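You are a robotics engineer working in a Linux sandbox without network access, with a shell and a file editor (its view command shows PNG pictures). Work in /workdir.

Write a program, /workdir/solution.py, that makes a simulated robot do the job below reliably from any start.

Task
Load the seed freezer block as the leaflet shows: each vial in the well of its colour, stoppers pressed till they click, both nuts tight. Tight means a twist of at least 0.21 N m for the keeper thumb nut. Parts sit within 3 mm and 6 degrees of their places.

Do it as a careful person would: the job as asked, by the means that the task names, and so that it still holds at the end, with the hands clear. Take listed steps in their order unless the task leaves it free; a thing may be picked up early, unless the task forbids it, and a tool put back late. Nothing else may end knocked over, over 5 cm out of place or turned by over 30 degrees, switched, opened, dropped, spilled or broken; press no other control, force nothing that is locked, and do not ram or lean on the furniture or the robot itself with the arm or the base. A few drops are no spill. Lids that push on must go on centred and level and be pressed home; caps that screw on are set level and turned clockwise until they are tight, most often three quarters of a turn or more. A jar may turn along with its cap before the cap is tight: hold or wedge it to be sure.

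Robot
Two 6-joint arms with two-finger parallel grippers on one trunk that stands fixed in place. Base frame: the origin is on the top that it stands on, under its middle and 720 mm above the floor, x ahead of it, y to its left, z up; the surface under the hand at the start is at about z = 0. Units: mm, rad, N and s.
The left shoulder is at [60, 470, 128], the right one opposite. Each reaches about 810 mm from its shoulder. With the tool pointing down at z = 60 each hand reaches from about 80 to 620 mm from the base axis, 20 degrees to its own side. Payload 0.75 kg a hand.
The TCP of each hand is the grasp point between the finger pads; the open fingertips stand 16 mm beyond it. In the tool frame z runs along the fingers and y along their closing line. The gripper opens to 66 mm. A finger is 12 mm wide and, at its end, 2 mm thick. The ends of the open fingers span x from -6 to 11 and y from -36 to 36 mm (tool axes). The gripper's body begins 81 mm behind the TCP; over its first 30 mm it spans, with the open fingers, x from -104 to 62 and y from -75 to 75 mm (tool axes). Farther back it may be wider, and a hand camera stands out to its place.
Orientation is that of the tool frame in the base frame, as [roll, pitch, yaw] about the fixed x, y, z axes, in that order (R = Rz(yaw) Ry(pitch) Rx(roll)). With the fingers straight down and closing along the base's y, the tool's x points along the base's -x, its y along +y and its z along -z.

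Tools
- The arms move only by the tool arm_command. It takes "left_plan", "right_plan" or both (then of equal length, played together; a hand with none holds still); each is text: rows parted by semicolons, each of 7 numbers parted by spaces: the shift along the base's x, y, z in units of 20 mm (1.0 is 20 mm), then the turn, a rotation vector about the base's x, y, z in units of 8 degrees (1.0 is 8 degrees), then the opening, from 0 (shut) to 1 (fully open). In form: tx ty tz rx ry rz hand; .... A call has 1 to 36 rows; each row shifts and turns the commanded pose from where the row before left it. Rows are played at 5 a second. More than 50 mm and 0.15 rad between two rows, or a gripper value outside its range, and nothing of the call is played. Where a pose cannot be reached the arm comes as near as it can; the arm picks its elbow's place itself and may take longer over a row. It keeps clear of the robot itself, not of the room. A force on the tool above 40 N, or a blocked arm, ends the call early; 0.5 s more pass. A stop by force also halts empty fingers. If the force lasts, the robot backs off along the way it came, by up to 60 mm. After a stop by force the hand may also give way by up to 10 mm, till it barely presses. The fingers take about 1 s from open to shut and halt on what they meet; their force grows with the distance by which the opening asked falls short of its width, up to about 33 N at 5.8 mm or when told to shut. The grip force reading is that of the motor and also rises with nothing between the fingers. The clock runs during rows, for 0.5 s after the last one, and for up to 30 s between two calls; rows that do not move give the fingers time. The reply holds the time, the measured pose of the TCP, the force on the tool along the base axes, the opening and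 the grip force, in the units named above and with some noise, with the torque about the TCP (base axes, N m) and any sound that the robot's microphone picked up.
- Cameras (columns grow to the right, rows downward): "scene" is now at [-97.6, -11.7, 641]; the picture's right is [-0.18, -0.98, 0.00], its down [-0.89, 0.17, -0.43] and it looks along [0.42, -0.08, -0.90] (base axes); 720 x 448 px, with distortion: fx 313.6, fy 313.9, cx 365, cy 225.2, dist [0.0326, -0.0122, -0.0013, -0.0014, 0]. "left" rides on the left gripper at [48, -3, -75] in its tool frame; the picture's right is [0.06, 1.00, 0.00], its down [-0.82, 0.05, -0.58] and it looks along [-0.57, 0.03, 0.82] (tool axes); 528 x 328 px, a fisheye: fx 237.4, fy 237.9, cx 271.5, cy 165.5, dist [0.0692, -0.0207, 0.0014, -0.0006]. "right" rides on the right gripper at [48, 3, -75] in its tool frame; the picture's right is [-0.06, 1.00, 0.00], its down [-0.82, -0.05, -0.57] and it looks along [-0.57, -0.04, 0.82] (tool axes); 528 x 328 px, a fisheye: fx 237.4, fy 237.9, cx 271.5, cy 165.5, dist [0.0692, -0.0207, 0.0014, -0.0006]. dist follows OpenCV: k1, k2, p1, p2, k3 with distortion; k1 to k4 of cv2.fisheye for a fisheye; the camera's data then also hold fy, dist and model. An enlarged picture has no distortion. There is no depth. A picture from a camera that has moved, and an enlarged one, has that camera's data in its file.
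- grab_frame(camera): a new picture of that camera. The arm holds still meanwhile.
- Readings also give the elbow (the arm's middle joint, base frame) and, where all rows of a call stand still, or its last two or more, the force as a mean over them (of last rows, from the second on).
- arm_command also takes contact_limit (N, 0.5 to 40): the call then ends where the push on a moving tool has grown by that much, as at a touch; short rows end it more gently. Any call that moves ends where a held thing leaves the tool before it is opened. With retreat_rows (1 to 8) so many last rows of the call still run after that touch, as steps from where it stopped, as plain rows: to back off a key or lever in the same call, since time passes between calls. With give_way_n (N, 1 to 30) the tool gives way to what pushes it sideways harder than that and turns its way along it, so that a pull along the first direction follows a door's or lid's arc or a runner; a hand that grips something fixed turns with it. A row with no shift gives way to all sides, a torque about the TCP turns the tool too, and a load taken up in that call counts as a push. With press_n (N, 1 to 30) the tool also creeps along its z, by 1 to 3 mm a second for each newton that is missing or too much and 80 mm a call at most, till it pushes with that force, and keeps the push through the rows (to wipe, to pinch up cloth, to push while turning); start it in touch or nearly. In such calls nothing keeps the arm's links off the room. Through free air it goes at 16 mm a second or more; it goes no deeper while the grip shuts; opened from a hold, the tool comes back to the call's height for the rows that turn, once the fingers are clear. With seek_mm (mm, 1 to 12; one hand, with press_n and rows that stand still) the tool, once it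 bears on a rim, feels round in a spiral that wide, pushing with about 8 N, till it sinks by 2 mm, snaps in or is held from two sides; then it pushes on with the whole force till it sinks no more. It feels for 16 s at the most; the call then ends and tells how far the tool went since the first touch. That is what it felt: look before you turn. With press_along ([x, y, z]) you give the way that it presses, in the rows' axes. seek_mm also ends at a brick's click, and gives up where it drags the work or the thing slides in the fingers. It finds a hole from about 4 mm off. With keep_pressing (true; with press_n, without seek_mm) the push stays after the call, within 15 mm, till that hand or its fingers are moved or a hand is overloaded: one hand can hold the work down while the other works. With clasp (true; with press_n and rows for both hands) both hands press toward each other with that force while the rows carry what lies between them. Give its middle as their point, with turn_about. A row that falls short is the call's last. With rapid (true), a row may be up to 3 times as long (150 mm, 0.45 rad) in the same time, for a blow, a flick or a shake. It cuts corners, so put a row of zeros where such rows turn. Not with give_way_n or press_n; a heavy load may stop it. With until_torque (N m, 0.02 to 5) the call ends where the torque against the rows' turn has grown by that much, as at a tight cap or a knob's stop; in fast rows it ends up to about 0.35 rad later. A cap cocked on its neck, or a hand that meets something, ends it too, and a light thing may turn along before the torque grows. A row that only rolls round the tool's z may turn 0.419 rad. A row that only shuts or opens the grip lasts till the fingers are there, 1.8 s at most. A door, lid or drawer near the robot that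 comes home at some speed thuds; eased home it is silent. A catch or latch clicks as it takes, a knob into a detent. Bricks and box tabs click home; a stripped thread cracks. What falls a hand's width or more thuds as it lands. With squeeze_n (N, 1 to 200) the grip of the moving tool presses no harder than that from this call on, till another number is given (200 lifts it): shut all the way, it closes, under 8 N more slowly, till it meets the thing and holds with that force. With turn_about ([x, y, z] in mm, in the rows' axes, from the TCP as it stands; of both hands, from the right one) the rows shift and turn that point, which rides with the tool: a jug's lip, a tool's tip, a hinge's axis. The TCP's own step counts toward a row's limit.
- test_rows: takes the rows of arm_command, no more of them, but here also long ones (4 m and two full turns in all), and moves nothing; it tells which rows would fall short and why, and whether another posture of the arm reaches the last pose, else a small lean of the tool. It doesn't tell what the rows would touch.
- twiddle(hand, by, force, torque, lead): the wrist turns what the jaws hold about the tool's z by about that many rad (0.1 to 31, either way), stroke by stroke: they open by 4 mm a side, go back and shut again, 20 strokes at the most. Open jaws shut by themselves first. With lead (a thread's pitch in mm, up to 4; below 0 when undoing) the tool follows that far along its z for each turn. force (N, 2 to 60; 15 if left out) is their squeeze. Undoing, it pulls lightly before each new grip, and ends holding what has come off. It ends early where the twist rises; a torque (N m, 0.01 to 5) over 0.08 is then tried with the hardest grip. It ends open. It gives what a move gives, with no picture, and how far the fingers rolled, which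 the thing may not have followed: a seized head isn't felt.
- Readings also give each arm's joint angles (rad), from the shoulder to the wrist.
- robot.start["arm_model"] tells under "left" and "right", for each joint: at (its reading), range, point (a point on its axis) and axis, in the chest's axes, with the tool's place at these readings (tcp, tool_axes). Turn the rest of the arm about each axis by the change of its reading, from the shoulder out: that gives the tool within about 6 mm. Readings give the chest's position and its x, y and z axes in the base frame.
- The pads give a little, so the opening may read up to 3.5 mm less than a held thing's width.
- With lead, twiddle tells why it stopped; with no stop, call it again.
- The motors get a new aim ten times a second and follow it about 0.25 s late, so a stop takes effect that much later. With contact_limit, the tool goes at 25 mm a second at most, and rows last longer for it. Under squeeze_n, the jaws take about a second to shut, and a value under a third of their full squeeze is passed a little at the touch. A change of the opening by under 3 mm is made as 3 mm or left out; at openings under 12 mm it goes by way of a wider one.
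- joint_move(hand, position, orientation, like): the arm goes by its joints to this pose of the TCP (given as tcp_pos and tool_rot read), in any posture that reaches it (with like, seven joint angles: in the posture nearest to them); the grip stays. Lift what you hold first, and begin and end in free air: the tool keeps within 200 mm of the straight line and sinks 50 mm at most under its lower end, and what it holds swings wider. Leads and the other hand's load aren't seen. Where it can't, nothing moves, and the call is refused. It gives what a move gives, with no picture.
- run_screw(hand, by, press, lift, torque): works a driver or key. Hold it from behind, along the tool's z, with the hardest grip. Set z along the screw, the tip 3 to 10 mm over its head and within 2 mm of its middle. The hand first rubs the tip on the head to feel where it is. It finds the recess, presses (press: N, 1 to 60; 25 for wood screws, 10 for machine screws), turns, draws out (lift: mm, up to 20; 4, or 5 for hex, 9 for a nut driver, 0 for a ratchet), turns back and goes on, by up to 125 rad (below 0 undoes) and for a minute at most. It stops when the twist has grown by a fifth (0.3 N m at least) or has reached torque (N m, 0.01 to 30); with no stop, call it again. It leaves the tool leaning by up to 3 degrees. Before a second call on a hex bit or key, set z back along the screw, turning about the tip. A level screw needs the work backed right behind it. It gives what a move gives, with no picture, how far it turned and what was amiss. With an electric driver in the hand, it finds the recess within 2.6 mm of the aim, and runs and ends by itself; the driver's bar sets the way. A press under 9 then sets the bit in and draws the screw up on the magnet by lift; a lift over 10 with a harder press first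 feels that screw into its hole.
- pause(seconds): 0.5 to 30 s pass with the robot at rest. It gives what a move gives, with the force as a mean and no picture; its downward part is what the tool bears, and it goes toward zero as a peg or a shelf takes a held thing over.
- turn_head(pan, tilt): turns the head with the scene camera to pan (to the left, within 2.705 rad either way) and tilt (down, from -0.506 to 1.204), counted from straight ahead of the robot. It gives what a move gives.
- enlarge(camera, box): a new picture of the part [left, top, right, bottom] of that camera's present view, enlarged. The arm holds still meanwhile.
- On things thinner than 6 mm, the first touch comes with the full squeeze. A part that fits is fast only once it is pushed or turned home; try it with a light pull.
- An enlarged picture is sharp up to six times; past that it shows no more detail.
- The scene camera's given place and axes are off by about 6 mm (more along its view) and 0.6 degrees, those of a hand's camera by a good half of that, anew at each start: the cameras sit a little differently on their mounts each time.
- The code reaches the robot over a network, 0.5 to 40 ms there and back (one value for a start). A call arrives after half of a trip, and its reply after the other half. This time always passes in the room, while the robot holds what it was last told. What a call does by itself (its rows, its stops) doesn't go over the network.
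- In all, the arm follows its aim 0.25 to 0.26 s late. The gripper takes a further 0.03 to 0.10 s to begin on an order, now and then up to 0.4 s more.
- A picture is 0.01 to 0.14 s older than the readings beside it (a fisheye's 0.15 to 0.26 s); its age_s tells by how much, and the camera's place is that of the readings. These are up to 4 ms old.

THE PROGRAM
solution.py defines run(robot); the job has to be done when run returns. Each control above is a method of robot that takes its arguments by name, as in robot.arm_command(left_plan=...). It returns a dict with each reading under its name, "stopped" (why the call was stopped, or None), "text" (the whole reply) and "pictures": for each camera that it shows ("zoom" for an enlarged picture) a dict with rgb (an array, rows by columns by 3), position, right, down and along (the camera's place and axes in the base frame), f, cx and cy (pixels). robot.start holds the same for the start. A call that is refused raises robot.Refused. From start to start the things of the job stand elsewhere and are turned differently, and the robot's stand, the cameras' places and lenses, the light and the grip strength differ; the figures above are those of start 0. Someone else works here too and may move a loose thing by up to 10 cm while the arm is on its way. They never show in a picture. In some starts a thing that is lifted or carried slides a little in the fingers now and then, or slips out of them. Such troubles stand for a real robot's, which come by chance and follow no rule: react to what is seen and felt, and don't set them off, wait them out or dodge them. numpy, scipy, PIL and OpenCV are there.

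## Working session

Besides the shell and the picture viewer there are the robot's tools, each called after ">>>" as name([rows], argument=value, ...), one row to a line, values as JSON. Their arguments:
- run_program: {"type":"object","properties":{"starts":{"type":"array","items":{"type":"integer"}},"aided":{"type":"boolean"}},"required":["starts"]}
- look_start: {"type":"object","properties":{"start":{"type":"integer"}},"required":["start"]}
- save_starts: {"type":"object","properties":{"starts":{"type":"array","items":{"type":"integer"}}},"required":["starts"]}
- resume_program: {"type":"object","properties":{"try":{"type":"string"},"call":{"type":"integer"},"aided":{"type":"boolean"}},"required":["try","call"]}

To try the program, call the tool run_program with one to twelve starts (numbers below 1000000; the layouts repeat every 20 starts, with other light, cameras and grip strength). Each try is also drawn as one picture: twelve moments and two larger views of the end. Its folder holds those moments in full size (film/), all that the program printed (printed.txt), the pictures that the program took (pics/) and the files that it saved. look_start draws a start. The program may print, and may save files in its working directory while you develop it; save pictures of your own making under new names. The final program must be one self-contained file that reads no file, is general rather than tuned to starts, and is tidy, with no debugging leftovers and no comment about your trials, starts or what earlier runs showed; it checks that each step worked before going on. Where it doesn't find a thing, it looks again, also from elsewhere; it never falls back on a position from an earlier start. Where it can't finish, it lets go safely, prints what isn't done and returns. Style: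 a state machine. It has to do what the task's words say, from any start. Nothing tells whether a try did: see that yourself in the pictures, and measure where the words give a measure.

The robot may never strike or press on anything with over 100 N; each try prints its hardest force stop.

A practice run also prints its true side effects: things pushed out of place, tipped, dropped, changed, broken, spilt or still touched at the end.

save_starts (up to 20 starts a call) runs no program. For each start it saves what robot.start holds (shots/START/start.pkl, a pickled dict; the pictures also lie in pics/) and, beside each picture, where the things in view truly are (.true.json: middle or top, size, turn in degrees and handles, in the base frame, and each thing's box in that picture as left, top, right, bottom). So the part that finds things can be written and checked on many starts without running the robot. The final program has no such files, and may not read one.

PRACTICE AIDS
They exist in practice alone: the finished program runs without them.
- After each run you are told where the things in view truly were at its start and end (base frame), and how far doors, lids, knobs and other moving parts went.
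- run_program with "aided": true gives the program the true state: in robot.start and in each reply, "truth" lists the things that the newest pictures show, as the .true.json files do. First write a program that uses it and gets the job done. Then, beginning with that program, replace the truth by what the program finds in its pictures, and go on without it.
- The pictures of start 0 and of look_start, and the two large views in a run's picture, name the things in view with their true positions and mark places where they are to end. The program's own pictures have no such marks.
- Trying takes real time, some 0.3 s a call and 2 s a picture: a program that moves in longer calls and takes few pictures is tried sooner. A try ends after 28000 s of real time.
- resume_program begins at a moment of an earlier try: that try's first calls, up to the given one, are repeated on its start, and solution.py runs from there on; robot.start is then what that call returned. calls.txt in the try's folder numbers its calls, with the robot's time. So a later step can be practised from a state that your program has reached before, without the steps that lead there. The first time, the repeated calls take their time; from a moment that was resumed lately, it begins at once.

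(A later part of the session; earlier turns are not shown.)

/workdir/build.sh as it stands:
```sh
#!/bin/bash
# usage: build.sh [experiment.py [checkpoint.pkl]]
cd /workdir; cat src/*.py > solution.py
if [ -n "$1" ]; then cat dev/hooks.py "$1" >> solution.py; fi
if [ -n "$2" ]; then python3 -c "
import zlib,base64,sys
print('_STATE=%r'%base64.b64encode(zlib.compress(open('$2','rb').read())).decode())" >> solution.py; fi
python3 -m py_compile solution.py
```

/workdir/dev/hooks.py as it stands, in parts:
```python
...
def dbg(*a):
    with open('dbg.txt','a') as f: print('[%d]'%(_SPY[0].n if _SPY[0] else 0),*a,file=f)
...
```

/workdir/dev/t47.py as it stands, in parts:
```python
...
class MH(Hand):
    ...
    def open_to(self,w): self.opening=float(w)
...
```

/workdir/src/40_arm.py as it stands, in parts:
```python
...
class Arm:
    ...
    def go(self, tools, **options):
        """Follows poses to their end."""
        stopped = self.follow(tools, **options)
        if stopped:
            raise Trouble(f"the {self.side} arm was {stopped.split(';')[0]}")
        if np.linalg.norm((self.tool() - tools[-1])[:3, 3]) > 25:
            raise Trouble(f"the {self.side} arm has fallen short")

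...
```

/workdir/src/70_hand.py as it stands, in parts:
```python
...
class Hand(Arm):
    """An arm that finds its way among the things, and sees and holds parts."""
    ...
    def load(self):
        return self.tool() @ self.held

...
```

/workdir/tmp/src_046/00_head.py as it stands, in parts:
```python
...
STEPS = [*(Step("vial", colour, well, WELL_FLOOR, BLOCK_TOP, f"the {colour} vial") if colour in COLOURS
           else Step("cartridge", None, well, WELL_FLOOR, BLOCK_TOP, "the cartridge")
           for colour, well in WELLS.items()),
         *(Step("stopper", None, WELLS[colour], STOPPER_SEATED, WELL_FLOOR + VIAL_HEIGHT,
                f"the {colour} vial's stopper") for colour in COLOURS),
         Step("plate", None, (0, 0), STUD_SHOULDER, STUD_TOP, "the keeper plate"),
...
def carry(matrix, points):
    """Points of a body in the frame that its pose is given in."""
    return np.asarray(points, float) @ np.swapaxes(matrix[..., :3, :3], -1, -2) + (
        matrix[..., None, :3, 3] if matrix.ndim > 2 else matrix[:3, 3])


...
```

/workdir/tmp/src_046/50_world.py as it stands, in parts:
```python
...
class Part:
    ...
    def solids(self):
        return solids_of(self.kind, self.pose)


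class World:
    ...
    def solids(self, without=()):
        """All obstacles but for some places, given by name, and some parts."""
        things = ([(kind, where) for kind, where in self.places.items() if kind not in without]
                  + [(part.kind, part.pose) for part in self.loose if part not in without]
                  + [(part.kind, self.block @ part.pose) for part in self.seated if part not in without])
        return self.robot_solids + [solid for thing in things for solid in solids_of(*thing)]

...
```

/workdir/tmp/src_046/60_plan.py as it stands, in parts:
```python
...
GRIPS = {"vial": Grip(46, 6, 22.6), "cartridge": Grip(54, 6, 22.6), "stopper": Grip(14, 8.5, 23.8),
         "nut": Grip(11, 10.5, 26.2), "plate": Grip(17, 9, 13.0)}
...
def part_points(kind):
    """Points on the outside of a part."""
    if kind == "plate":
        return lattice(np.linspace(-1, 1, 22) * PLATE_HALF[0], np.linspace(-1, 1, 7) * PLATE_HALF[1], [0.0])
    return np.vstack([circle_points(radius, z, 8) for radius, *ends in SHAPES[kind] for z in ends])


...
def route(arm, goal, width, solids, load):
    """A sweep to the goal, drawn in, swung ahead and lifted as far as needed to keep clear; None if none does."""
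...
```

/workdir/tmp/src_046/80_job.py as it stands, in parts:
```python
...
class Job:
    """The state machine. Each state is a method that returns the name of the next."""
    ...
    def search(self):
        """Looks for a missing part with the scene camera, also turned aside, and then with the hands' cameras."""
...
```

```bash
cd /workdir && python3 - <<'EOF'
import glob,re,numpy as np
n=0
for f in sorted(glob.glob('runs/03[79]_*/dbg.txt')+glob.glob('runs/04[126]_*/dbg.txt')):
    st=''; prev=None; out=[]
    for l in open(f):
        m=re.match(r'\[\d+\] == (\w+)',l)
        if m:
            st=m[1]
            if st=='grasp': prev=None; n+=1
        m=re.search(r'load (\w+) chg \[(.*?)\] grip pt \[(.*?)\] lean (\S+)',l)
        if m:
            g=np.array(m[3].split(),float); nom={'vial':6,'cartridge':6,'stopper':8.5,'nut':10.5,'plate':9}[m[1]]
            ref=prev if prev is not None else np.array([2.5,0,nom])
            d=g-ref
            if np.linalg.norm(d)>(3.2 if prev is None else 2.2) and st in('grasp','carry'): out.append('%s/%s %s->%s'%(m[1][:4],st[:2],ref[[0,2]].round(1),g[[0,2]].round(1)))
            prev=g
    if out: print(f[5:-8],*out)
print(n)
EOF
```

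```text
037_start42 vial/gr [2.5 6. ]->[0.3 2.2] vial/ca [1.1 7.5]->[-1.4 11.5] stop/gr [2.5 8.5]->[0.5 5.6] stop/gr [2.5 8.5]->[6.1 8.5] plat/gr [2.5 9. ]->[0.9 5.7]
037_start45 vial/ca [2.3 6.1]->[2.7 8.6]
037_start50 stop/gr [2.5 8.5]->[ 0.3 11.5]
037_start52 cart/ca [0.4 6.5]->[2.3 4.7]
037_start55 stop/ca [1.3 8.2]->[-0.2 10.4]
039_start50 vial/gr [2.5 6. ]->[0.3 3.5] stop/ca [2.  8.2]->[-0.1 11.3] stop/ca [1.6 9.6]->[ 0.1 11.8]
039_start52 vial/gr [2.5 6. ]->[-0.4  3.7] cart/ca [0.4 5.4]->[2.2 4. ] stop/gr [2.5 8.5]->[ 4.7 11.5]
039_start58 vial/gr [2.5 6. ]->[1.6 0.4]
039_start64 vial/gr [2.5 6. ]->[4.5 9. ] stop/gr [2.5 8.5]->[2.8 4.6] plat/ca [3.1 8.4]->[ 3.1 14.9]
039_start70 plat/ca [2.2 7.4]->[ 4.1 13.5]
039_start71 plat/ca [1.7 7.4]->[ 0.1 14.7]
039_start77 stop/gr [2.5 8.5]->[-1.1  9.2] stop/gr [2.5 8.5]->[0.5 6. ] stop/ca [0.5 6. ]->[-1.4  8.7] plat/gr [2.5 9. ]->[ 3.9 12.2]
039_start79 vial/ca [1.7 3.9]->[1.6 6.5]
041_start81 nut/ca [2.7 8.8]->[ 4.7 11.7]
041_start82 vial/gr [2.5 6. ]->[0.5 2. ] vial/gr [2.5 6. ]->[4.4 3.3] stop/ca [2.9 8.7]->[ 3.8 12.6] stop/gr [2.5 8.5]->[ 5.1 11.5]
041_start83 vial/gr [2.5 6. ]->[5.6 7.3] stop/gr [2.5 8.5]->[-0.1 10.8]
041_start85 cart/gr [2.5 6. ]->[0. 1.] stop/gr [2.5 8.5]->[0.8 5. ]
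041_start86 stop/gr [2.5 8.5]->[-0.6 10.4]
041_start89 stop/gr [2.5 8.5]->[ 5.3 11. ]
041_start95 stop/ca [3.3 8.1]->[ 2.8 11.4] stop/ca [0.5 9.8]->[-0.9 11.8]
041_start98 stop/gr [2.5 8.5]->[1.3 5.3] stop/ca [3.2 7.3]->[2.2 9.4] plat/gr [2.5 9. ]->[-1.  8.]
042_start102 vial/gr [2.5 6. ]->[0.9 3.2] vial/gr [2.5 6. ]->[-0.8 10.6]
042_start103 vial/ca [2.7 5.1]->[3.  7.8]
042_start105 cart/gr [2.5 6. ]->[6.5 7.7] stop/gr [2.5 8.5]->[ 2.  12.4] stop/gr [2.5 8.5]->[-0.  11.4]
042_start107 stop/ca [2.7 7.2]->[ 3.4 10.6] plat/ca [1.6 7.6]->[ 3.4 11.6]
042_start108 vial/gr [2.5 6. ]->[0.8 3.1] nut/gr [ 2.5 10.5]->[2.4 7.2]
046_start112 vial/gr [2.5 6. ]->[-2.1  4.7] vial/ca [-2.1  4.7]->[ 0.4 -0.8] nut/gr [ 2.5 10.5]->[0.1 8.2]
046_start116 vial/gr [2.5 6. ]->[0.7 3.2] vial/gr [2.5 6. ]->[-0.3  2.6] vial/gr [2.5 6. ]->[-0.8  3.6]
046_start118 vial/ca [2.  4.1]->[1.9 7.4] vial/ca [3.9 6.1]->[4.6 8.7]
046_start120 vial/ca [2.7 4.6]->[3.2 8. ] plat/ca [3.4 8.3]->[ 3.4 13.9] nut/gr [ 2.5 10.5]->[2. 7.]
046_start124 vial/gr [2.5 6. ]->[0.9 3. ]
1118
```

```bash
cd /workdir && cat dev/only.py; cat dev/e45.py | head -20; cat > dev/e47_tail.py <<'EOF'
# ---- experiment: drop a part in mid-carry
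_ALL=STEPS
_init=Job.__init__
_DROP=[None,False]
def _i(s,robot):
    _init(s,robot)
    k=int(robot.start['pictures']['scene']['rgb'].sum())%4 if _KIND is None else _KIND
    _DROP[0]=['vial','stopper','plate','nut'][k]
    s.steps={'vial':[_ALL[0]],'stopper':[_ALL[0],_ALL[8]],'plate':[_ALL[15]],'nut':[_ALL[15],_ALL[16]]}[_DROP[0]]
    print('drop',_DROP[0])
Job.__init__=_i
_tr=Hand.travel
def _travel(s,goal):
    if s.part and s.part.kind==_DROP[0] and not _DROP[1]:
        _DROP[1]=True
        tools=route(s,goal,0,s.world.solids(),carry(s.held,part_points(s.part.kind)))
        s.go(tools[:max(1,int(len(tools)*0.35))]); dbg('DROP at',s.load()[:3,3]); s.open_to(GRIPS[s.part.kind].width+10); s.open_to(0)
    _tr(s,goal)
Hand.travel=_travel
EOF
(cat dev/trace.py; echo "_KIND=None"; cat dev/e47_tail.py) > dev/e47.py; ./build.sh dev/e47.py
```

```text
_ji=Job.__init__
def _init(s,r): _ji(s,r); s.steps=[t for t in s.steps if t.kind in _ONLY]
Job.__init__=_init
# ---- tracing of the state machine (development only)
STATES="get_ready calibrate search choose sight_studs approach grasp carry set_down insert press tug turn_nut regrip tighten release check recover give_up finish".split()
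import traceback as _tb
_KEEP=[True]
def _truth(name,near):
    L=[t for t in (_SPY[0].truth or []) if name in t['name']]
    if not L: return None
    t=min(L,key=lambda t:np.linalg.norm(np.array(t['centre'][:2])-near[:2])); return np.array(t['centre']),t['yaw'],t['tilt']
def _small(view):
    ok,b=cv2.imencode('.jpg',np.clip(view.rgb,0,255).astype(np.uint8),[1,93]); return b
def keep(name,view,**k):
    if hasattr(view,'tool'): k.update(tool=view.tool,width=view.width,solids=[dict(s.__dict__) for s in view.solids])
    _pickle.dump(dict(f=view.f,centre=view.centre,camera=view.camera,jpg=_small(view),covered=cv2.imencode('.png',view.covered)[1],**k),open('v_%04d_%s.pkl'%(_SPY[0].n,name),'wb'))
_LAST={}
def _wrap(cls,name,after):
    f=getattr(cls,name)
    def g(s,*a,**k):
        _LAST.pop('fit',None); pre=_LAST['pre']=dict(held=getattr(s,'held',None))
        try: r=f(s,*a,**k)
        except Trouble: after(s,'TROUBLE',pre,*a,**k); raise
```

>>> run_program(starts=[0,1,2,3,4,5,6,7,8,9,10,11], aided=true)

```text
start 0: the program ran to its end; ended at 482 s after 231 calls; force stops 0; side effects: none; picture: runs/047_start0/film.png
truly, at the start (base frame, mm): seed freezer block middle [317.0, -83.0, 50.0], turned 109.0 degrees; seed vial middle [486.0, -145.0, 31.0], turned -50.0 degrees; seed vial middle [318.0, 388.0, 31.0], turned -95.0 degrees; seed vial middle [548.0, 189.0, 31.0], turned -68.0 degrees; seed vial middle [198.0, 148.0, 31.0], turned -114.0 degrees; seed vial middle [420.0, 309.0, 31.0], turned 73.0 degrees; seed vial middle [459.0, -5.0, 31.0], turned -104.0 degrees; seed vial middle [137.0, 196.0, 31.0], turned 137.0 degrees; silica gel cartridge middle [472.0, 137.0, 36.0], turned 101.0 degrees; keeper plate middle [573.0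, -390.0, 12.0], turned -150.0 degrees; stopper middle [207.0, -434.0, 10.0], turned 174.0 degrees; stopper middle [540.0, -147.0, 10.0], turned -80.0 degrees; stopper middle [251.0, -261.0, 10.0], turned 67.0 degrees; stopper middle [260.0, -351.0, 10.0], turned -11.0 degrees; stopper middle [389.0, -361.0, 10.0], turned -118.0 degrees; stopper middle [382.0, -272.0, 10.0], turned 165.0 degrees
truly, at the end (base frame, mm): seed freezer block middle [317.0, -83.0, 50.0], turned 109.0 degrees; seed vial middle [486.0, -145.0, 31.0], turned -50.0 degrees; seed vial middle [318.0, 388.0, 31.0], turned -95.0 degrees; seed vial middle [548.0, 189.0, 31.0], turned -68.0 degrees; seed vial middle [198.0, 148.0, 31.0], turned -114.0 degrees; seed vial middle [420.0, 309.0, 31.0], turned 73.0 degrees; seed vial middle [459.0, -5.0, 31.0], turned -104.0 degrees; seed vial middle [137.0, 196.0, 31.0], turned 137.0 degrees; silica gel cartridge middle [472.0, 137.0, 36.0], turned 101.0 degrees; keeper plate middle [317.0, -84.0, 96.0], turned -71.0 degrees; stopper middle [207.0, -434.0, 10.0], turned 174.0 degrees; stopper middle [540.0, -147.0, 10.0], turned -80.0 degrees; stopper middle [251.0, -261.0, 10.0], turned 67.0 degrees; stopper middle [260.0, -351.0, 10.0], turned -11.0 degrees; stopper middle [389.0, -361.0, 10.0], turned -118.0 degrees; stopper middle [382.0, -272.0, 10.0], turned 165.0 degrees
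drop nut
While fitting the first nut: the nut has slipped out of the fingers
The block is loaded.

start 1: the program ran to its end; ended at 307 s after 252 calls; force stops 0; side effects: none; picture: runs/047_start1/film.png
truly, at the start (base frame, mm): seed freezer block middle [292.0, 41.0, 50.0], turned -79.0 degrees; seed vial middle [66.0, 309.0, 31.0], turned 163.0 degrees; seed vial middle [466.0, 238.0, 31.0], turned 131.0 degrees; seed vial middle [383.0, 329.0, 31.0], turned 84.0 degrees; seed vial middle [433.0, 141.0, 31.0], turned -2.0 degrees; seed vial middle [143.0, 160.0, 31.0], turned -109.0 degrees; seed vial middle [445.0, 187.0, 31.0], turned 68.0 degrees; seed vial middle [264.0, 487.0, 31.0], turned 171.0 degrees; silica gel cartridge middle [429.0, 66.0, 36.0], turned -144.0 degrees; keeper plate middle [431.0, -99.0, 12.0], turned 89.0 degrees; stopper middle [118.0, 72.0, 10.0], turned -9.0 degrees; stopper middle [289.0, -370.0, 10.0], turned 23.0 degrees; stopper middle [23.0, -311.0, 10.0], turned -18.0 degrees; stopper middle [289.0, -204.0, 10.0], turned -128.0 degrees; stopper middle [292.0, -307.0, 10.0], turned -174.0 degrees; stopper middle [129.0, -205.0, 10.0], turned 106.0 degrees
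truly, at the end (base frame, mm): seed freezer block middle [292.0, 41.0, 50.0], turned -79.0 degrees; seed vial middle [66.0, 309.0, 31.0], turned 163.0 degrees; seed vial middle [466.0, 238.0, 31.0], turned 131.0 degrees; seed vial middle [383.0, 329.0, 31.0], turned 84.0 degrees; seed vial middle [433.0, 141.0, 31.0], turned -2.0 degrees; seed vial middle [14.0, 245.0, 12.0], turned -16.0 degrees; seed vial middle [445.0, 187.0, 31.0], turned 68.0 degrees; seed vial middle [264.0, 487.0, 31.0], turned 171.0 degrees; silica gel cartridge middle [429.0, 66.0, 36.0], turned -144.0 degrees; keeper plate middle [431.0, -99.0, 12.0], turned 89.0 degrees; stopper middle [118.0, 72.0, 10.0], turned -9.0 degrees; stopper middle [289.0, -370.0, 10.0], turned 23.0 degrees; stopper middle [23.0, -311.0, 10.0], turned -18.0 degrees; stopper middle [289.0, -204.0, 10.0], turned -128.0 degrees; stopper middle [292.0, -307.0, 10.0], turned -174.0 degrees; stopper middle [129.0, -205.0, 10.0], turned 106.0 degrees
drop vial
While fitting the purple vial: the purple vial has slipped out of the fingers
While fitting the purple vial: no purple vial is to be seen
While fitting the purple vial: no purple vial is to be seen
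Not done: the purple vial

start 2: the program ran to its end; ended at 144 s after 149 calls; force stops 0; side effects: none; picture: runs/047_start2/film.png
truly, at the start (base frame, mm): seed freezer block middle [379.0, 124.0, 50.0], turned 174.0 degrees; seed vial middle [202.0, 287.0, 31.0], turned 97.0 degrees; seed vial middle [379.0, 1.0, 31.0], turned -102.0 degrees; seed vial middle [583.0, 108.0, 31.0], turned -102.0 degrees; seed vial middle [517.0, 451.0, 31.0], turned -82.0 degrees; seed vial middle [469.0, 243.0, 31.0], turned -81.0 degrees; seed vial middle [629.0, 314.0, 31.0], turned -49.0 degrees; seed vial middle [557.0, 293.0, 31.0], turned -78.0 degrees; silica gel cartridge middle [556.0, 397.0, 36.0], turned 8.0 degrees; keeper plate middle [485.0, -216.0, 12.0], turned 74.0 degrees; stopper middle [462.0, -29.0, 10.0], turned -164.0 degrees; stopper middle [225.0, 13.0, 10.0], turned -127.0 degrees; stopper middle [143.0, 66.0, 10.0], turned -156.0 degrees; stopper middle [368.0, -138.0, 10.0], turned 166.0 degrees; stopper middle [235.0, -102.0, 10.0], turned 72.0 degrees; stopper middle [309.0, -155.0, 10.0], turned 146.0 degrees
truly, at the end (base frame, mm): seed freezer block middle [379.0, 124.0, 50.0], turned 174.0 degrees; seed vial middle [202.0, 287.0, 31.0], turned 97.0 degrees; seed vial middle [379.0, 1.0, 31.0], turned -102.0 degrees; seed vial middle [583.0, 108.0, 31.0], turned -102.0 degrees; seed vial middle [517.0, 451.0, 31.0], turned -82.0 degrees; seed vial middle [469.0, 243.0, 31.0], turned -81.0 degrees; seed vial middle [629.0, 314.0, 31.0], turned -49.0 degrees; seed vial middle [557.0, 293.0, 31.0], turned -78.0 degrees; silica gel cartridge middle [556.0, 397.0, 36.0], turned 8.0 degrees; keeper plate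 middle [485.0, -216.0, 12.0], turned 74.0 degrees; stopper middle [462.0, -29.0, 10.0], turned -164.0 degrees; stopper middle [225.0, 13.0, 10.0], turned -127.0 degrees; stopper middle [143.0, 66.0, 10.0], turned -156.0 degrees; stopper middle [368.0, -138.0, 10.0], turned 166.0 degrees; stopper middle [235.0, -102.0, 10.0], turned 72.0 degrees; stopper middle [309.0, -155.0, 10.0], turned 146.0 degrees
drop plate
While fitting the keeper plate: neither hand can move the plate
While fitting the keeper plate: neither hand can move the plate
While fitting the keeper plate: neither hand can move the plate
While fitting the keeper plate: neither hand can move the plate
While fitting the keeper plate: neither hand can move the plate
While fitting the keeper plate: neither hand can move the plate
While fitting the keeper plate: neither hand can move the plate
While fitting the keeper plate: neither hand can move the plate
While fitting the keeper plate: neither hand can move the plate
While fitting the keeper plate: neither hand can move the plate
Not done: the keeper plate

start 3: the program ran to its end; ended at 175 s after 104 calls; force stops 0; side effects: none; picture: runs/047_start3/film.png
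truly, at the start (base frame, mm): seed freezer block middle [352.0, -22.0, 50.0], turned -90.0 degrees; seed vial middle [467.0, 6.0, 31.0], turned -61.0 degrees; seed vial middle [215.0, 108.0, 31.0], turned 15.0 degrees; seed vial middle [452.0, 54.0, 31.0], turned 159.0 degrees; seed vial middle [480.0, 313.0, 31.0], turned -131.0 degrees; seed vial middle [533.0, 92.0, 31.0], turned -122.0 degrees; seed vial middle [342.0, 412.0, 31.0], turned -45.0 degrees; seed vial middle [463.0, 103.0, 31.0], turned -162.0 degrees; silica gel cartridge middle [401.0, 142.0, 36.0], turned -140.0 degrees; keeper plate middle [453.0, -438.0, 12.0], turned -153.0 degrees; stopper middle [97.0, -317.0, 10.0], turned 45.0 degrees; stopper middle [154.0, -210.0, 10.0], turned 169.0 degrees; stopper middle [476.0, -104.0, 10.0], turned -88.0 degrees; stopper middle [325.0, -311.0, 10.0], turned -85.0 degrees; stopper middle [203.0, -328.0, 10.0], turned -179.0 degrees; stopper middle [250.0, -131.0, 10.0], turned -111.0 degrees
truly, at the end (base frame, mm): seed freezer block middle [352.0, -22.0, 50.0], turned -90.0 degrees; seed vial middle [467.0, 6.0, 31.0], turned -61.0 degrees; seed vial middle [215.0, 108.0, 31.0], turned 15.0 degrees; seed vial middle [452.0, 54.0, 31.0], turned 159.0 degrees; seed vial middle [480.0, 313.0, 31.0], turned -131.0 degrees; seed vial middle [533.0, 92.0, 31.0], turned -122.0 degrees; seed vial middle [342.0, 412.0, 31.0], turned -45.0 degrees; seed vial middle [463.0, 103.0, 31.0], turned -162.0 degrees; silica gel cartridge middle [401.0, 142.0, 36.0], turned -140.0 degrees; keeper plate middle [351.0, -23.0, 96.0], turned -90.0 degrees; stopper middle [97.0, -317.0, 10.0], turned 45.0 degrees; stopper middle [154.0, -210.0, 10.0], turned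 169.0 degrees; stopper middle [476.0, -104.0, 10.0], turned -88.0 degrees; stopper middle [325.0, -311.0, 10.0], turned -85.0 degrees; stopper middle [203.0, -328.0, 10.0], turned -179.0 degrees; stopper middle [250.0, -131.0, 10.0], turned -111.0 degrees
drop plate
While fitting the keeper plate: the plate has slipped out of the fingers
The block is loaded.

start 4: the program ran to its end; ended at 313 s after 257 calls; force stops 0; side effects: none; picture: runs/047_start4/film.png
truly, at the start (base frame, mm): seed freezer block middle [375.0, 76.0, 50.0], turned 172.0 degrees; seed vial middle [276.0, 424.0, 31.0], turned 120.0 degrees; seed vial middle [157.0, 88.0, 31.0], turned -83.0 degrees; seed vial middle [167.0, 245.0, 31.0], turned -173.0 degrees; seed vial middle [559.0, 123.0, 31.0], turned 15.0 degrees; seed vial middle [568.0, 223.0, 31.0], turned -105.0 degrees; seed vial middle [209.0, 82.0, 31.0], turned 33.0 degrees; seed vial middle [489.0, 253.0, 31.0], turned 0.0 degrees; silica gel cartridge middle [573.0, 282.0, 36.0], turned -164.0 degrees; keeper plate middle [559.0, -351.0, 12.0], turned 163.0 degrees; stopper middle [311.0, -285.0, 10.0], turned -115.0 degrees; stopper middle [230.0, -134.0, 10.0], turned -29.0 degrees; stopper middle [223.0, -77.0, 10.0], turned 143.0 degrees; stopper middle [329.0, -192.0, 10.0], turned 109.0 degrees; stopper middle [551.0, -86.0, 10.0], turned 38.0 degrees; stopper middle [455.0, -95.0, 10.0], turned 35.0 degrees
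truly, at the end (base frame, mm): seed freezer block middle [375.0, 76.0, 50.0], turned 172.0 degrees; seed vial middle [276.0, 424.0, 31.0], turned 120.0 degrees; seed vial middle [157.0, 88.0, 31.0], turned -83.0 degrees; seed vial middle [167.0, 245.0, 31.0], turned -173.0 degrees; seed vial middle [559.0, 123.0, 31.0], turned 15.0 degrees; seed vial middle [568.0, 223.0, 31.0], turned -105.0 degrees; seed vial middle [209.0, 82.0, 31.0], turned 33.0 degrees; seed vial middle [489.0, 253.0, 31.0], turned 0.0 degrees; silica gel cartridge middle [573.0, 282.0, 36.0], turned -164.0 degrees; keeper plate middle [465.0, -218.0, 12.0], turned -175.0 degrees; stopper middle [311.0, -285.0, 10.0], turned -115.0 degrees; stopper middle [230.0, -134.0, 10.0], turned -29.0 degrees; stopper middle [223.0, -77.0, 10.0], turned 143.0 degrees; stopper middle [329.0, -192.0, 10.0], turned 111.0 degrees; stopper middle [551.0, -86.0, 10.0], turned 38.0 degrees; stopper middle [455.0, -95.0, 10.0], turned 35.0 degrees
drop plate
While fitting the keeper plate: the plate has slipped out of the fingers
While fitting the keeper plate: no plate is to be seen
While fitting the keeper plate: no plate is to be seen
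Not done: the keeper plate

start 5: the program ran to its end; ended at 282 s after 209 calls; force stops 0; side effects: none; picture: runs/047_start5/film.png
truly, at the start (base frame, mm): seed freezer block middle [381.0, -54.0, 50.0], turned -92.0 degrees; seed vial middle [515.0, 339.0, 31.0], turned 88.0 degrees; seed vial middle [448.0, 225.0, 31.0], turned -46.0 degrees; seed vial middle [281.0, -65.0, 31.0], turned 121.0 degrees; seed vial middle [247.0, 19.0, 31.0], turned -123.0 degrees; seed vial middle [564.0, 128.0, 31.0], turned -171.0 degrees; seed vial middle [568.0, -10.0, 31.0], turned -26.0 degrees; seed vial middle [167.0, 261.0, 31.0], turned 55.0 degrees; silica gel cartridge middle [518.0, 39.0, 36.0], turned -23.0 degrees; keeper plate middle [500.0, -442.0, 12.0], turned -109.0 degrees; stopper middle [225.0, -33.0, 10.0], turned -38.0 degrees; stopper middle [326.0, -224.0, 10.0], turned -69.0 degrees; stopper middle [79.0, -125.0, 10.0], turned 68.0 degrees; stopper middle [502.0, -8.0, 10.0], turned 98.0 degrees; stopper middle [245.0, -203.0, 10.0], turned 103.0 degrees; stopper middle [340.0, -271.0, 10.0], turned 172.0 degrees
truly, at the end (base frame, mm): seed freezer block middle [381.0, -54.0, 50.0], turned -92.0 degrees; seed vial middle [515.0, 339.0, 31.0], turned 88.0 degrees; seed vial middle [448.0, 225.0, 31.0], turned -46.0 degrees; seed vial middle [281.0, -65.0, 31.0], turned 121.0 degrees; seed vial middle [247.0, 19.0, 31.0], turned -123.0 degrees; seed vial middle [407.0, 13.0, 41.0], turned 109.0 degrees; seed vial middle [568.0, -10.0, 31.0], turned -26.0 degrees; seed vial middle [167.0, 261.0, 31.0], turned 55.0 degrees; silica gel cartridge middle [518.0, 39.0, 36.0], turned -23.0 degrees; keeper plate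 middle [500.0, -442.0, 12.0], turned -109.0 degrees; stopper middle [407.0, 13.0, 74.0], turned -100.0 degrees; stopper middle [326.0, -224.0, 10.0], turned -69.0 degrees; stopper middle [79.0, -125.0, 10.0], turned 68.0 degrees; stopper middle [502.0, -8.0, 10.0], turned 98.0 degrees; stopper middle [245.0, -203.0, 10.0], turned 103.0 degrees; stopper middle [340.0, -271.0, 10.0], turned 172.0 degrees
drop stopper
While fitting the purple vial's stopper: the stopper has slipped out of the fingers
While fitting the purple vial's stopper: the stopper doesn't go back down
The block is loaded.

start 6: the program ran to its end; ended at 662 s after 696 calls; force stops 0; side effects: none; picture: runs/047_start6/film.png
truly, at the start (base frame, mm): seed freezer block middle [383.0, -37.0, 50.0], turned -90.0 degrees; seed vial middle [262.0, 387.0, 31.0], turned 149.0 degrees; seed vial middle [212.0, 256.0, 31.0], turned 156.0 degrees; seed vial middle [475.0, 199.0, 31.0], turned -130.0 degrees; seed vial middle [285.0, -70.0, 31.0], turned -47.0 degrees; seed vial middle [486.0, 44.0, 31.0], turned -146.0 degrees; seed vial middle [551.0, -66.0, 31.0], turned -95.0 degrees; seed vial middle [509.0, 309.0, 31.0], turned -15.0 degrees; silica gel cartridge middle [546.0, 29.0, 36.0], turned 23.0 degrees; keeper plate middle [433.0, -448.0, 12.0], turned 113.0 degrees; stopper middle [201.0, 81.0, 10.0], turned 136.0 degrees; stopper middle [514.0, -249.0, 10.0], turned -73.0 degrees; stopper middle [370.0, -262.0, 10.0], turned -52.0 degrees; stopper middle [548.0, -157.0, 10.0], turned -67.0 degrees; stopper middle [551.0, -18.0, 10.0], turned 96.0 degrees; stopper middle [497.0, -17.0, 10.0], turned 146.0 degrees
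truly, at the end (base frame, mm): seed freezer block middle [383.0, -37.0, 50.0], turned -90.0 degrees; seed vial middle [262.0, 387.0, 31.0], turned 149.0 degrees; seed vial middle [212.0, 256.0, 31.0], turned 156.0 degrees; seed vial middle [475.0, 199.0, 31.0], turned -130.0 degrees; seed vial middle [285.0, -70.0, 31.0], turned -47.0 degrees; seed vial middle [475.0, 16.0, 12.0], turned 175.0 degrees; seed vial middle [551.0, -66.0, 31.0], turned -95.0 degrees; seed vial middle [509.0, 309.0, 31.0], turned -15.0 degrees; silica gel cartridge middle [546.0, 29.0, 36.0], turned 23.0 degrees; keeper plate middle [433.0, -448.0, 12.0], turned 113.0 degrees; stopper middle [201.0, 81.0, 10.0], turned 136.0 degrees; stopper middle [514.0, -249.0, 10.0], turned -73.0 degrees; stopper middle [370.0, -262.0, 10.0], turned -52.0 degrees; stopper middle [548.0, -157.0, 10.0], turned -67.0 degrees; stopper middle [551.0, -18.0, 10.0], turned 96.0 degrees; stopper middle [497.0, -17.0, 10.0], turned 146.0 degrees
drop vial
While fitting the purple vial: the purple vial has slipped out of the fingers
While fitting the purple vial: the purple vial isn't where it was
While fitting the purple vial: the purple vial isn't where it was
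While fitting the purple vial: the purple vial isn't where it was
While fitting the purple vial: the purple vial isn't where it was
While fitting the purple vial: the purple vial isn't where it was
While fitting the purple vial: the purple vial isn't where it was
While fitting the purple vial: the purple vial isn't where it was
While fitting the purple vial: the purple vial isn't where it was
While fitting the purple vial: the purple vial isn't where it was
Not done: the purple vial

start 7: the program ran to its end; ended at 447 s after 238 calls; force stops 0; side effects: none; picture: runs/047_start7/film.png
truly, at the start (base frame, mm): seed freezer block middle [430.0, -28.0, 50.0], turned -62.0 degrees; seed vial middle [180.0, 300.0, 31.0], turned -165.0 degrees; seed vial middle [451.0, 238.0, 31.0], turned 106.0 degrees; seed vial middle [272.0, 374.0, 31.0], turned 139.0 degrees; seed vial middle [270.0, 151.0, 31.0], turned -84.0 degrees; seed vial middle [154.0, 57.0, 31.0], turned -11.0 degrees; seed vial middle [258.0, 36.0, 31.0], turned 130.0 degrees; seed vial middle [274.0, -70.0, 31.0], turned 15.0 degrees; silica gel cartridge middle [178.0, 239.0, 36.0], turned -30.0 degrees; keeper plate middle [584.0, -383.0, 12.0], turned 31.0 degrees; stopper middle [161.0, -155.0, 10.0], turned 98.0 degrees; stopper middle [255.0, -241.0, 10.0], turned 68.0 degrees; stopper middle [279.0, -121.0, 10.0], turned 59.0 degrees; stopper middle [211.0, -109.0, 10.0], turned 92.0 degrees; stopper middle [234.0, -290.0, 10.0], turned 7.0 degrees; stopper middle [355.0, -310.0, 10.0], turned 141.0 degrees
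truly, at the end (base frame, mm): seed freezer block middle [430.0, -28.0, 50.0], turned -62.0 degrees; seed vial middle [180.0, 300.0, 31.0], turned -165.0 degrees; seed vial middle [451.0, 238.0, 31.0], turned 106.0 degrees; seed vial middle [272.0, 374.0, 31.0], turned 139.0 degrees; seed vial middle [270.0, 151.0, 31.0], turned -84.0 degrees; seed vial middle [154.0, 57.0, 31.0], turned -11.0 degrees; seed vial middle [258.0, 36.0, 31.0], turned 130.0 degrees; seed vial middle [274.0, -70.0, 31.0], turned 15.0 degrees; silica gel cartridge middle [178.0, 239.0, 36.0], turned -30.0 degrees; keeper plate middle [430.0, -29.0, 96.0], turned 118.0 degrees; stopper middle [161.0, -155.0, 10.0], turned 98.0 degrees; stopper middle [255.0, -241.0, 10.0], turned 68.0 degrees; stopper middle [279.0, -121.0, 10.0], turned 59.0 degrees; stopper middle [211.0, -109.0, 10.0], turned 92.0 degrees; stopper middle [234.0, -290.0, 10.0], turned 7.0 degrees; stopper middle [355.0, -310.0, 10.0], turned 141.0 degrees
drop nut
While fitting the first nut: the nut has slipped out of the fingers
The block is loaded.

start 8: the program ran to its end; ended at 314 s after 256 calls; force stops 0; side effects: none; picture: runs/047_start8/film.png
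truly, at the start (base frame, mm): seed freezer block middle [189.0, -10.0, 50.0], turned 114.0 degrees; seed vial middle [554.0, 127.0, 31.0], turned -8.0 degrees; seed vial middle [343.0, 48.0, 31.0], turned -82.0 degrees; seed vial middle [533.0, 56.0, 31.0], turned -76.0 degrees; seed vial middle [348.0, 96.0, 31.0], turned -158.0 degrees; seed vial middle [462.0, 370.0, 31.0], turned -63.0 degrees; seed vial middle [464.0, 310.0, 31.0], turned -163.0 degrees; seed vial middle [520.0, 222.0, 31.0], turned 156.0 degrees; silica gel cartridge middle [398.0, 346.0, 36.0], turned -11.0 degrees; keeper plate middle [526.0, -153.0, 12.0], turned 98.0 degrees; stopper middle [392.0, -103.0, 10.0], turned 140.0 degrees; stopper middle [233.0, -264.0, 10.0], turned -68.0 degrees; stopper middle [428.0, -429.0, 10.0], turned -35.0 degrees; stopper middle [380.0, -284.0, 10.0], turned -92.0 degrees; stopper middle [514.0, -365.0, 10.0], turned -129.0 degrees; stopper middle [137.0, -209.0, 10.0], turned -85.0 degrees
truly, at the end (base frame, mm): seed freezer block middle [189.0, -10.0, 50.0], turned 114.0 degrees; seed vial middle [555.0, 127.0, 31.0], turned -7.0 degrees; seed vial middle [343.0, 48.0, 31.0], turned -82.0 degrees; seed vial middle [533.0, 56.0, 31.0], turned -76.0 degrees; seed vial middle [348.0, 96.0, 31.0], turned -158.0 degrees; seed vial middle [529.0, 154.0, 12.0], turned 165.0 degrees; seed vial middle [464.0, 310.0, 31.0], turned -163.0 degrees; seed vial middle [520.0, 222.0, 31.0], turned 156.0 degrees; silica gel cartridge middle [398.0, 346.0, 36.0], turned -11.0 degrees; keeper plate middle [526.0, -153.0, 12.0], turned 98.0 degrees; stopper middle [392.0, -103.0, 10.0], turned 140.0 degrees; stopper middle [233.0, -264.0, 10.0], turned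 -68.0 degrees; stopper middle [428.0, -429.0, 10.0], turned -35.0 degrees; stopper middle [380.0, -284.0, 10.0], turned -92.0 degrees; stopper middle [514.0, -365.0, 10.0], turned -129.0 degrees; stopper middle [137.0, -209.0, 10.0], turned -85.0 degrees
drop vial
While fitting the purple vial: the purple vial has slipped out of the fingers
While fitting the purple vial: no purple vial is to be seen
While fitting the purple vial: no purple vial is to be seen
Not done: the purple vial

start 9: the program ran to its end; ended at 433 s after 216 calls; force stops 0; side effects: none; picture: runs/047_start9/film.png
truly, at the start (base frame, mm): seed freezer block middle [370.0, 89.0, 50.0], turned -81.0 degrees; seed vial middle [274.0, 285.0, 31.0], turned -155.0 degrees; seed vial middle [128.0, 275.0, 31.0], turned -124.0 degrees; seed vial middle [509.0, 492.0, 31.0], turned 139.0 degrees; seed vial middle [580.0, 357.0, 31.0], turned 108.0 degrees; seed vial middle [162.0, 105.0, 31.0], turned -98.0 degrees; seed vial middle [519.0, 80.0, 31.0], turned 35.0 degrees; seed vial middle [350.0, 513.0, 31.0], turned -155.0 degrees; silica gel cartridge middle [442.0, 404.0, 36.0], turned -82.0 degrees; keeper plate middle [489.0, -256.0, 12.0], turned -47.0 degrees; stopper middle [518.0, -16.0, 10.0], turned -89.0 degrees; stopper middle [193.0, -163.0, 10.0], turned 22.0 degrees; stopper middle [307.0, -92.0, 10.0], turned -42.0 degrees; stopper middle [253.0, 34.0, 10.0], turned -46.0 degrees; stopper middle [242.0, 156.0, 10.0], turned 144.0 degrees; stopper middle [538.0, -79.0, 10.0], turned -109.0 degrees
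truly, at the end (base frame, mm): seed freezer block middle [369.0, 89.0, 50.0], turned -81.0 degrees; seed vial middle [274.0, 285.0, 31.0], turned -155.0 degrees; seed vial middle [128.0, 275.0, 31.0], turned -124.0 degrees; seed vial middle [508.0, 496.0, 31.0], turned 119.0 degrees; seed vial middle [580.0, 357.0, 31.0], turned 108.0 degrees; seed vial middle [162.0, 105.0, 31.0], turned -98.0 degrees; seed vial middle [519.0, 80.0, 31.0], turned 35.0 degrees; seed vial middle [350.0, 513.0, 31.0], turned -155.0 degrees; silica gel cartridge middle [442.0, 404.0, 36.0], turned -82.0 degrees; keeper plate middle [368.0, 89.0, 96.0], turned -81.0 degrees; stopper middle [518.0, -16.0, 10.0], turned -89.0 degrees; stopper middle [193.0, -163.0, 10.0], turned 22.0 degrees; stopper middle [307.0, -92.0, 10.0], turned -42.0 degrees; stopper middle [253.0, 34.0, 10.0], turned -46.0 degrees; stopper middle [242.0, 156.0, 10.0], turned 144.0 degrees; stopper middle [538.0, -79.0, 10.0], turned -109.0 degrees
drop nut
While fitting the first nut: the nut has slipped out of the fingers
The block is loaded.

start 10: the program ran to its end; ended at 172 s after 113 calls; force stops 0; side effects: none; picture: runs/047_start10/film.png
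truly, at the start (base frame, mm): seed freezer block middle [407.0, -38.0, 50.0], turned 92.0 degrees; seed vial middle [91.0, 269.0, 31.0], turned 168.0 degrees; seed vial middle [57.0, 147.0, 31.0], turned 114.0 degrees; seed vial middle [402.0, 135.0, 31.0], turned -46.0 degrees; seed vial middle [201.0, -96.0, 31.0], turned -33.0 degrees; seed vial middle [414.0, 273.0, 31.0], turned 60.0 degrees; seed vial middle [139.0, 63.0, 31.0], turned 17.0 degrees; seed vial middle [107.0, 12.0, 31.0], turned 147.0 degrees; silica gel cartridge middle [127.0, 114.0, 36.0], turned 46.0 degrees; keeper plate middle [437.0, -450.0, 12.0], turned 97.0 degrees; stopper middle [43.0, -346.0, 10.0], turned 3.0 degrees; stopper middle [283.0, -171.0, 10.0], turned 82.0 degrees; stopper middle [126.0, -196.0, 10.0], turned 82.0 degrees; stopper middle [28.0, -123.0, 10.0], turned -13.0 degrees; stopper middle [333.0, -356.0, 10.0], turned -59.0 degrees; stopper middle [171.0, -189.0, 10.0], turned -11.0 degrees
truly, at the end (base frame, mm): seed freezer block middle [407.0, -38.0, 50.0], turned 92.0 degrees; seed vial middle [91.0, 269.0, 31.0], turned 168.0 degrees; seed vial middle [57.0, 147.0, 31.0], turned 114.0 degrees; seed vial middle [402.0, 135.0, 31.0], turned -46.0 degrees; seed vial middle [201.0, -96.0, 31.0], turned -33.0 degrees; seed vial middle [414.0, 273.0, 31.0], turned 60.0 degrees; seed vial middle [139.0, 63.0, 31.0], turned 17.0 degrees; seed vial middle [107.0, 12.0, 31.0], turned 147.0 degrees; silica gel cartridge middle [127.0, 114.0, 36.0], turned 46.0 degrees; keeper plate middle [407.0, -38.0, 96.0], turned 92.0 degrees; stopper middle [43.0, -346.0, 10.0], turned 3.0 degrees; stopper middle [283.0, -171.0, 10.0], turned 82.0 degrees; stopper middle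 [126.0, -196.0, 10.0], turned 82.0 degrees; stopper middle [28.0, -123.0, 10.0], turned -13.0 degrees; stopper middle [333.0, -356.0, 10.0], turned -59.0 degrees; stopper middle [171.0, -189.0, 10.0], turned -11.0 degrees
drop plate
While fitting the keeper plate: the plate has slipped out of the fingers
The block is loaded.

start 11: the program ran to its end; ended at 205 s after 138 calls; force stops 0; side effects: none; picture: runs/047_start11/film.png
truly, at the start (base frame, mm): seed freezer block middle [390.0, -29.0, 50.0], turned -92.0 degrees; seed vial middle [422.0, 156.0, 37.0], turned 53.0 degrees; seed vial middle [398.0, 379.0, 31.0], turned 131.0 degrees; seed vial middle [255.0, 32.0, 31.0], turned 70.0 degrees; seed vial middle [170.0, 305.0, 31.0], turned -37.0 degrees; seed vial middle [504.0, 34.0, 31.0], turned 161.0 degrees; seed vial middle [398.0, 325.0, 31.0], turned -28.0 degrees; seed vial middle [288.0, 156.0, 31.0], turned 100.0 degrees; silica gel cartridge middle [494.0, 83.0, 36.0], turned -127.0 degrees; keeper plate middle [603.0, -437.0, 12.0], turned 161.0 degrees; stopper middle [352.0, -440.0, 10.0], turned -23.0 degrees; stopper middle [260.0, -402.0, 10.0], turned -115.0 degrees; stopper middle [255.0, -346.0, 10.0], turned -52.0 degrees; stopper middle [516.0, -198.0, 10.0], turned -41.0 degrees; stopper middle [521.0, -135.0, 10.0], turned 45.0 degrees; stopper middle [232.0, -163.0, 10.0], turned -128.0 degrees
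truly, at the end (base frame, mm): seed freezer block middle [390.0, -29.0, 50.0], turned -92.0 degrees; seed vial middle [422.0, 156.0, 37.0], turned 53.0 degrees; seed vial middle [398.0, 379.0, 31.0], turned 131.0 degrees; seed vial middle [255.0, 32.0, 31.0], turned 70.0 degrees; seed vial middle [170.0, 305.0, 31.0], turned -37.0 degrees; seed vial middle [416.0, 39.0, 41.0], turned -148.0 degrees; seed vial middle [398.0, 325.0, 31.0], turned -28.0 degrees; seed vial middle [288.0, 156.0, 31.0], turned 100.0 degrees; silica gel cartridge middle [494.0, 83.0, 36.0], turned -127.0 degrees; keeper plate middle [603.0, -437.0, 12.0], turned 161.0 degrees; stopper middle [352.0, -440.0, 10.0], turned -23.0 degrees; stopper middle [260.0, -402.0, 10.0], turned -115.0 degrees; stopper middle [255.0, -346.0, 10.0], turned -52.0 degrees; stopper middle [516.0, -198.0, 10.0], turned -41.0 degrees; stopper middle [469.0, 25.0, 10.0], turned -103.0 degrees; stopper middle [232.0, -163.0, 10.0], turned -128.0 degrees
drop stopper
While fitting the purple vial's stopper: the stopper has slipped out of the fingers
The block is loaded.
```

```bash
cd /workdir; for s in 4 5; do echo "#### $s"; grep -A45 "DROP" runs/047_start$s/dbg.txt | grep -v "settled\|push" | cut -c1-200 | head -42; done; echo "#### 9"; grep -B3 -A14 DROP runs/047_start9/dbg.txt | cut -c1-200; ls runs/047_start4 | grep v_ | tail -32 | tr '\n' ' '
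```

```text
#### 4
[62] DROP at [ 475.93 -258.29  128.27]
[65] TROUBLE the plate has slipped out of the fingers
[65] == recover the keeper plate t=116 cpu 16 real 129
[78]   scan 17 -> 17  
[78] == choose the keeper plate t=123 cpu 19 real 145
[78] == search the keeper plate t=123 cpu 19 real 145
[89]   scan 17 -> 17  
[100]   scan 17 -> 17  
[111]   scan 17 -> 17  
[113]   scan 17 -> 17  
[115]   scan 17 -> 17  
[117]   scan 17 -> 17  
[119]   scan 17 -> 17  
[121]   scan 17 -> 17  
[123]   scan 17 -> 17  
[125]   scan 17 -> 17  
[127]   scan 17 -> 17  
[129]   scan 17 -> 17  
[131]   scan 17 -> 17  
[133]   scan 17 -> 17  
[135]   scan 17 -> 17  
[138]   scan 17 -> 17  
[140]   scan 17 -> 17  
[142]   scan 17 -> 17  
[144]   scan 17 -> 17  
[146]   scan 17 -> 17  
[148]   scan 17 -> 17  
[150]   scan 17 -> 17 stopper[ 305. -288.] d7 e7 
[152]   scan 17 -> 17  
[154]   scan 17 -> 17  
[156]   scan 17 -> 17  
[158]   scan 17 -> 17  
[160]   scan 17 -> 17  
[161] TROUBLE no plate is to be seen
[161] == recover the keeper plate t=216 cpu 34 real 271
[172]   scan 17 -> 17 stopper[ 313. -286.] d8 e2 
[172] == choose the keeper plate t=218 cpu 37 real 280
[172] == search the keeper plate t=218 cpu 37 real 280
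[183]   scan 17 -> 17  
[194]   scan 17 -> 17  
[205]   scan 17 -> 17  
[207]   scan 17 -> 17  
#### 5
[89] DROP at [281.03  50.83 124.82]
[92] TROUBLE the stopper has slipped out of the fingers
[92] == recover the purple vial's stopper t=147 cpu 15 real 160
[105]   scan 16 -> 17 stopper[292.  54.] NEW e110 
[105] == choose the purple vial's stopper t=155 cpu 18 real 181
[105]   plan left 2.9 tilt -0.30 [292.41  54.06   9.52] 
[105] == approach the purple vial's stopper t=155 cpu 18 real 182
[107]   scan 17 -> 17  
[107] == grasp the purple vial's stopper t=165 cpu 18 real 189
[109]   find stopper off [ 5.3   0.97  0.44 -0.  ] at [297.71  55.03   0.46] 0.54 74 truth [225. -33.  10.] 0 
[110]   find stopper off [-0.04  0.06  0.16 -0.  ] at [297.67  55.09   0.62] 0.54 74 truth [225. -33.  10.] 0 
[112]   find stopper off [ 0.8   0.29 -1.02  0.  ] at [298.47  55.39  -0.4 ] 0.58 87 truth [225. -33.  10.] 0 
[115]   load stopper chg [ 1.21  0.3  -5.35  0.44  2.11] grip pt [-0.56  0.19 14.62] lean 2.1 z 117.4 0.65 105 w 23.0
[115] == carry the purple vial's stopper t=173 cpu 19 real 200
[117]   load stopper chg [ 0.03 -0.05 -0.16 -0.34  0.13] grip pt [-0.66  0.23 14.76] lean 0.6 z 125.9 0.69 111 w 23.0
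[117] == insert the purple vial's stopper t=176 cpu 19 real 204
[119]   block left 4 [ 0.01  0.47 -0.75  0.12 -0.05  0.14] 0.98 444
[120]   load stopper chg [ 0.35 -0.11  0.26 -0.1  -1.67] grip pt [-0.53  0.13 14.53] lean 1.7 z 85.2 0.63 100 w 23.0
[131]   load stopper chg [-0.81 -0.66  0.94 -0.08  0.57] grip pt [ 0.38 -0.5  13.83] lean 1.2 z 67.6 0.65 103 w 24.1
[131] == release the purple vial's stopper t=189 cpu 20 real 221
[133] == check the purple vial's stopper t=192 cpu 20 real 223
[134]   find stopper off [0.03 1.11 0.84 0.  ] at [405.    10.64  65.34] 0.63 98 truth [502.  -8.  10.] 0 
[134] == regrip the purple vial's stopper t=192 cpu 20 real 224
[136]   find stopper off [ 0.07 -0.32 -1.33  0.  ] at [404.67  10.58  64.02] 0.62 95 truth [502.  -8.  10.] 0 
[141]   find stopper off [ 0.31  0.08  0.83 -0.  ] at [404.74  10.27  64.84] 0.63 99 truth [502.  -8.  10.] 0 
[142] == press the purple vial's stopper t=200 cpu 20 real 232
[143]   press 6 F [-1.9, 0.6, 13.2] at [405.18  11.    64.49] 
[144]   press 10 F [3.8, -8.2, 23.1] at [405.21  10.92  64.41] 
[145]   press 14 F [4.9, -10.5, 31.2] at [404.97  10.73  64.18] 
[146]   press 18 F [2.7, -5.0, 35.0] at [404.97  10.73  64.09] 
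[147] == tug the purple vial's stopper t=205 cpu 20 real 239
[149]   load stopper chg [-0.47  0.02  1.24  0.67  0.66] grip pt [ 3.39 -0.14  6.16] lean 0.6 z 75.7 0.62 97 w 24.1
#### 9
[89]   find nut off [-0.04  0.1   0.99 -0.  ] at [483.26 343.23  -0.27] 0.96 130  
[92]   load nut chg [ 0.28 -0.19  0.04 -0.63  0.36] grip pt [ 2.76 -0.07 10.35] lean 0.6 z 125.0 0.99 134 w 26.7
[92] == carry the first nut t=151 cpu 16 real 170
[93] DROP at [461.79 306.84 126.41]
[96] TROUBLE the nut has slipped out of the fingers
[96] == recover the first nut t=158 cpu 16 real 175
[109]   scan 16 -> 16 yellow vial[505. 496.] d5 e3 
[109] == choose the first nut t=164 cpu 18 real 190
[109]   plan left 0.2 tilt 0.00 [481.01 165.28   7.46] 
[109] == approach the first nut t=164 cpu 18 real 190
[111]   scan 16 -> 16  
[111] == grasp the first nut t=171 cpu 18 real 195
[113]   find nut off [-0.2   0.69 -0.54  0.  ] at [481.17 164.58  -0.6 ] 0.88 119  
[114]   settled [-0.68 -0.09  0.62] q [-0.6   0.89  1.01 -0.05  1.23 -0.79]
[115]   find nut off [-0.17  0.27 -0.92 -0.  ] at [481.   164.84  -1.52] 0.93 127  
[118]   load nut chg [ 0.37 -0.13  1.18 -0.31  0.56] grip pt [ 1.32 -0.07 10.46] lean 0.7 z 124.8 0.98 134 w 26.6
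[118] == carry the first nut t=179 cpu 18 real 203
[120]   load nut chg [-0.05  0.02  0.08 -0.03  0.1 ] grip pt [ 1.35 -0.04 10.38] lean 0.2 z 125.2 0.96 132 w 26.6
v_0154_scan.pkl v_0156_scan.pkl v_0158_scan.pkl v_0160_scan.pkl v_0172_scan.pkl v_0183_scan.pkl v_0194_scan.pkl v_0205_scan.pkl v_0207_scan.pkl v_0209_scan.pkl v_0211_scan.pkl v_0213_scan.pkl v_0215_scan.pkl v_0217_scan.pkl v_0219_scan.pkl v_0221_scan.pkl v_0223_scan.pkl v_0225_scan.pkl v_0227_scan.pkl v_0229_scan.pkl v_0232_scan.pkl v_0234_scan.pkl v_0236_scan.pkl v_0238_scan.pkl v_0240_scan.pkl v_0242_scan.pkl v_0244_scan.pkl v_0246_scan.pkl v_0248_scan.pkl v_0250_scan.pkl v_0252_scan.pkl v_0254_scan.pkl 
```

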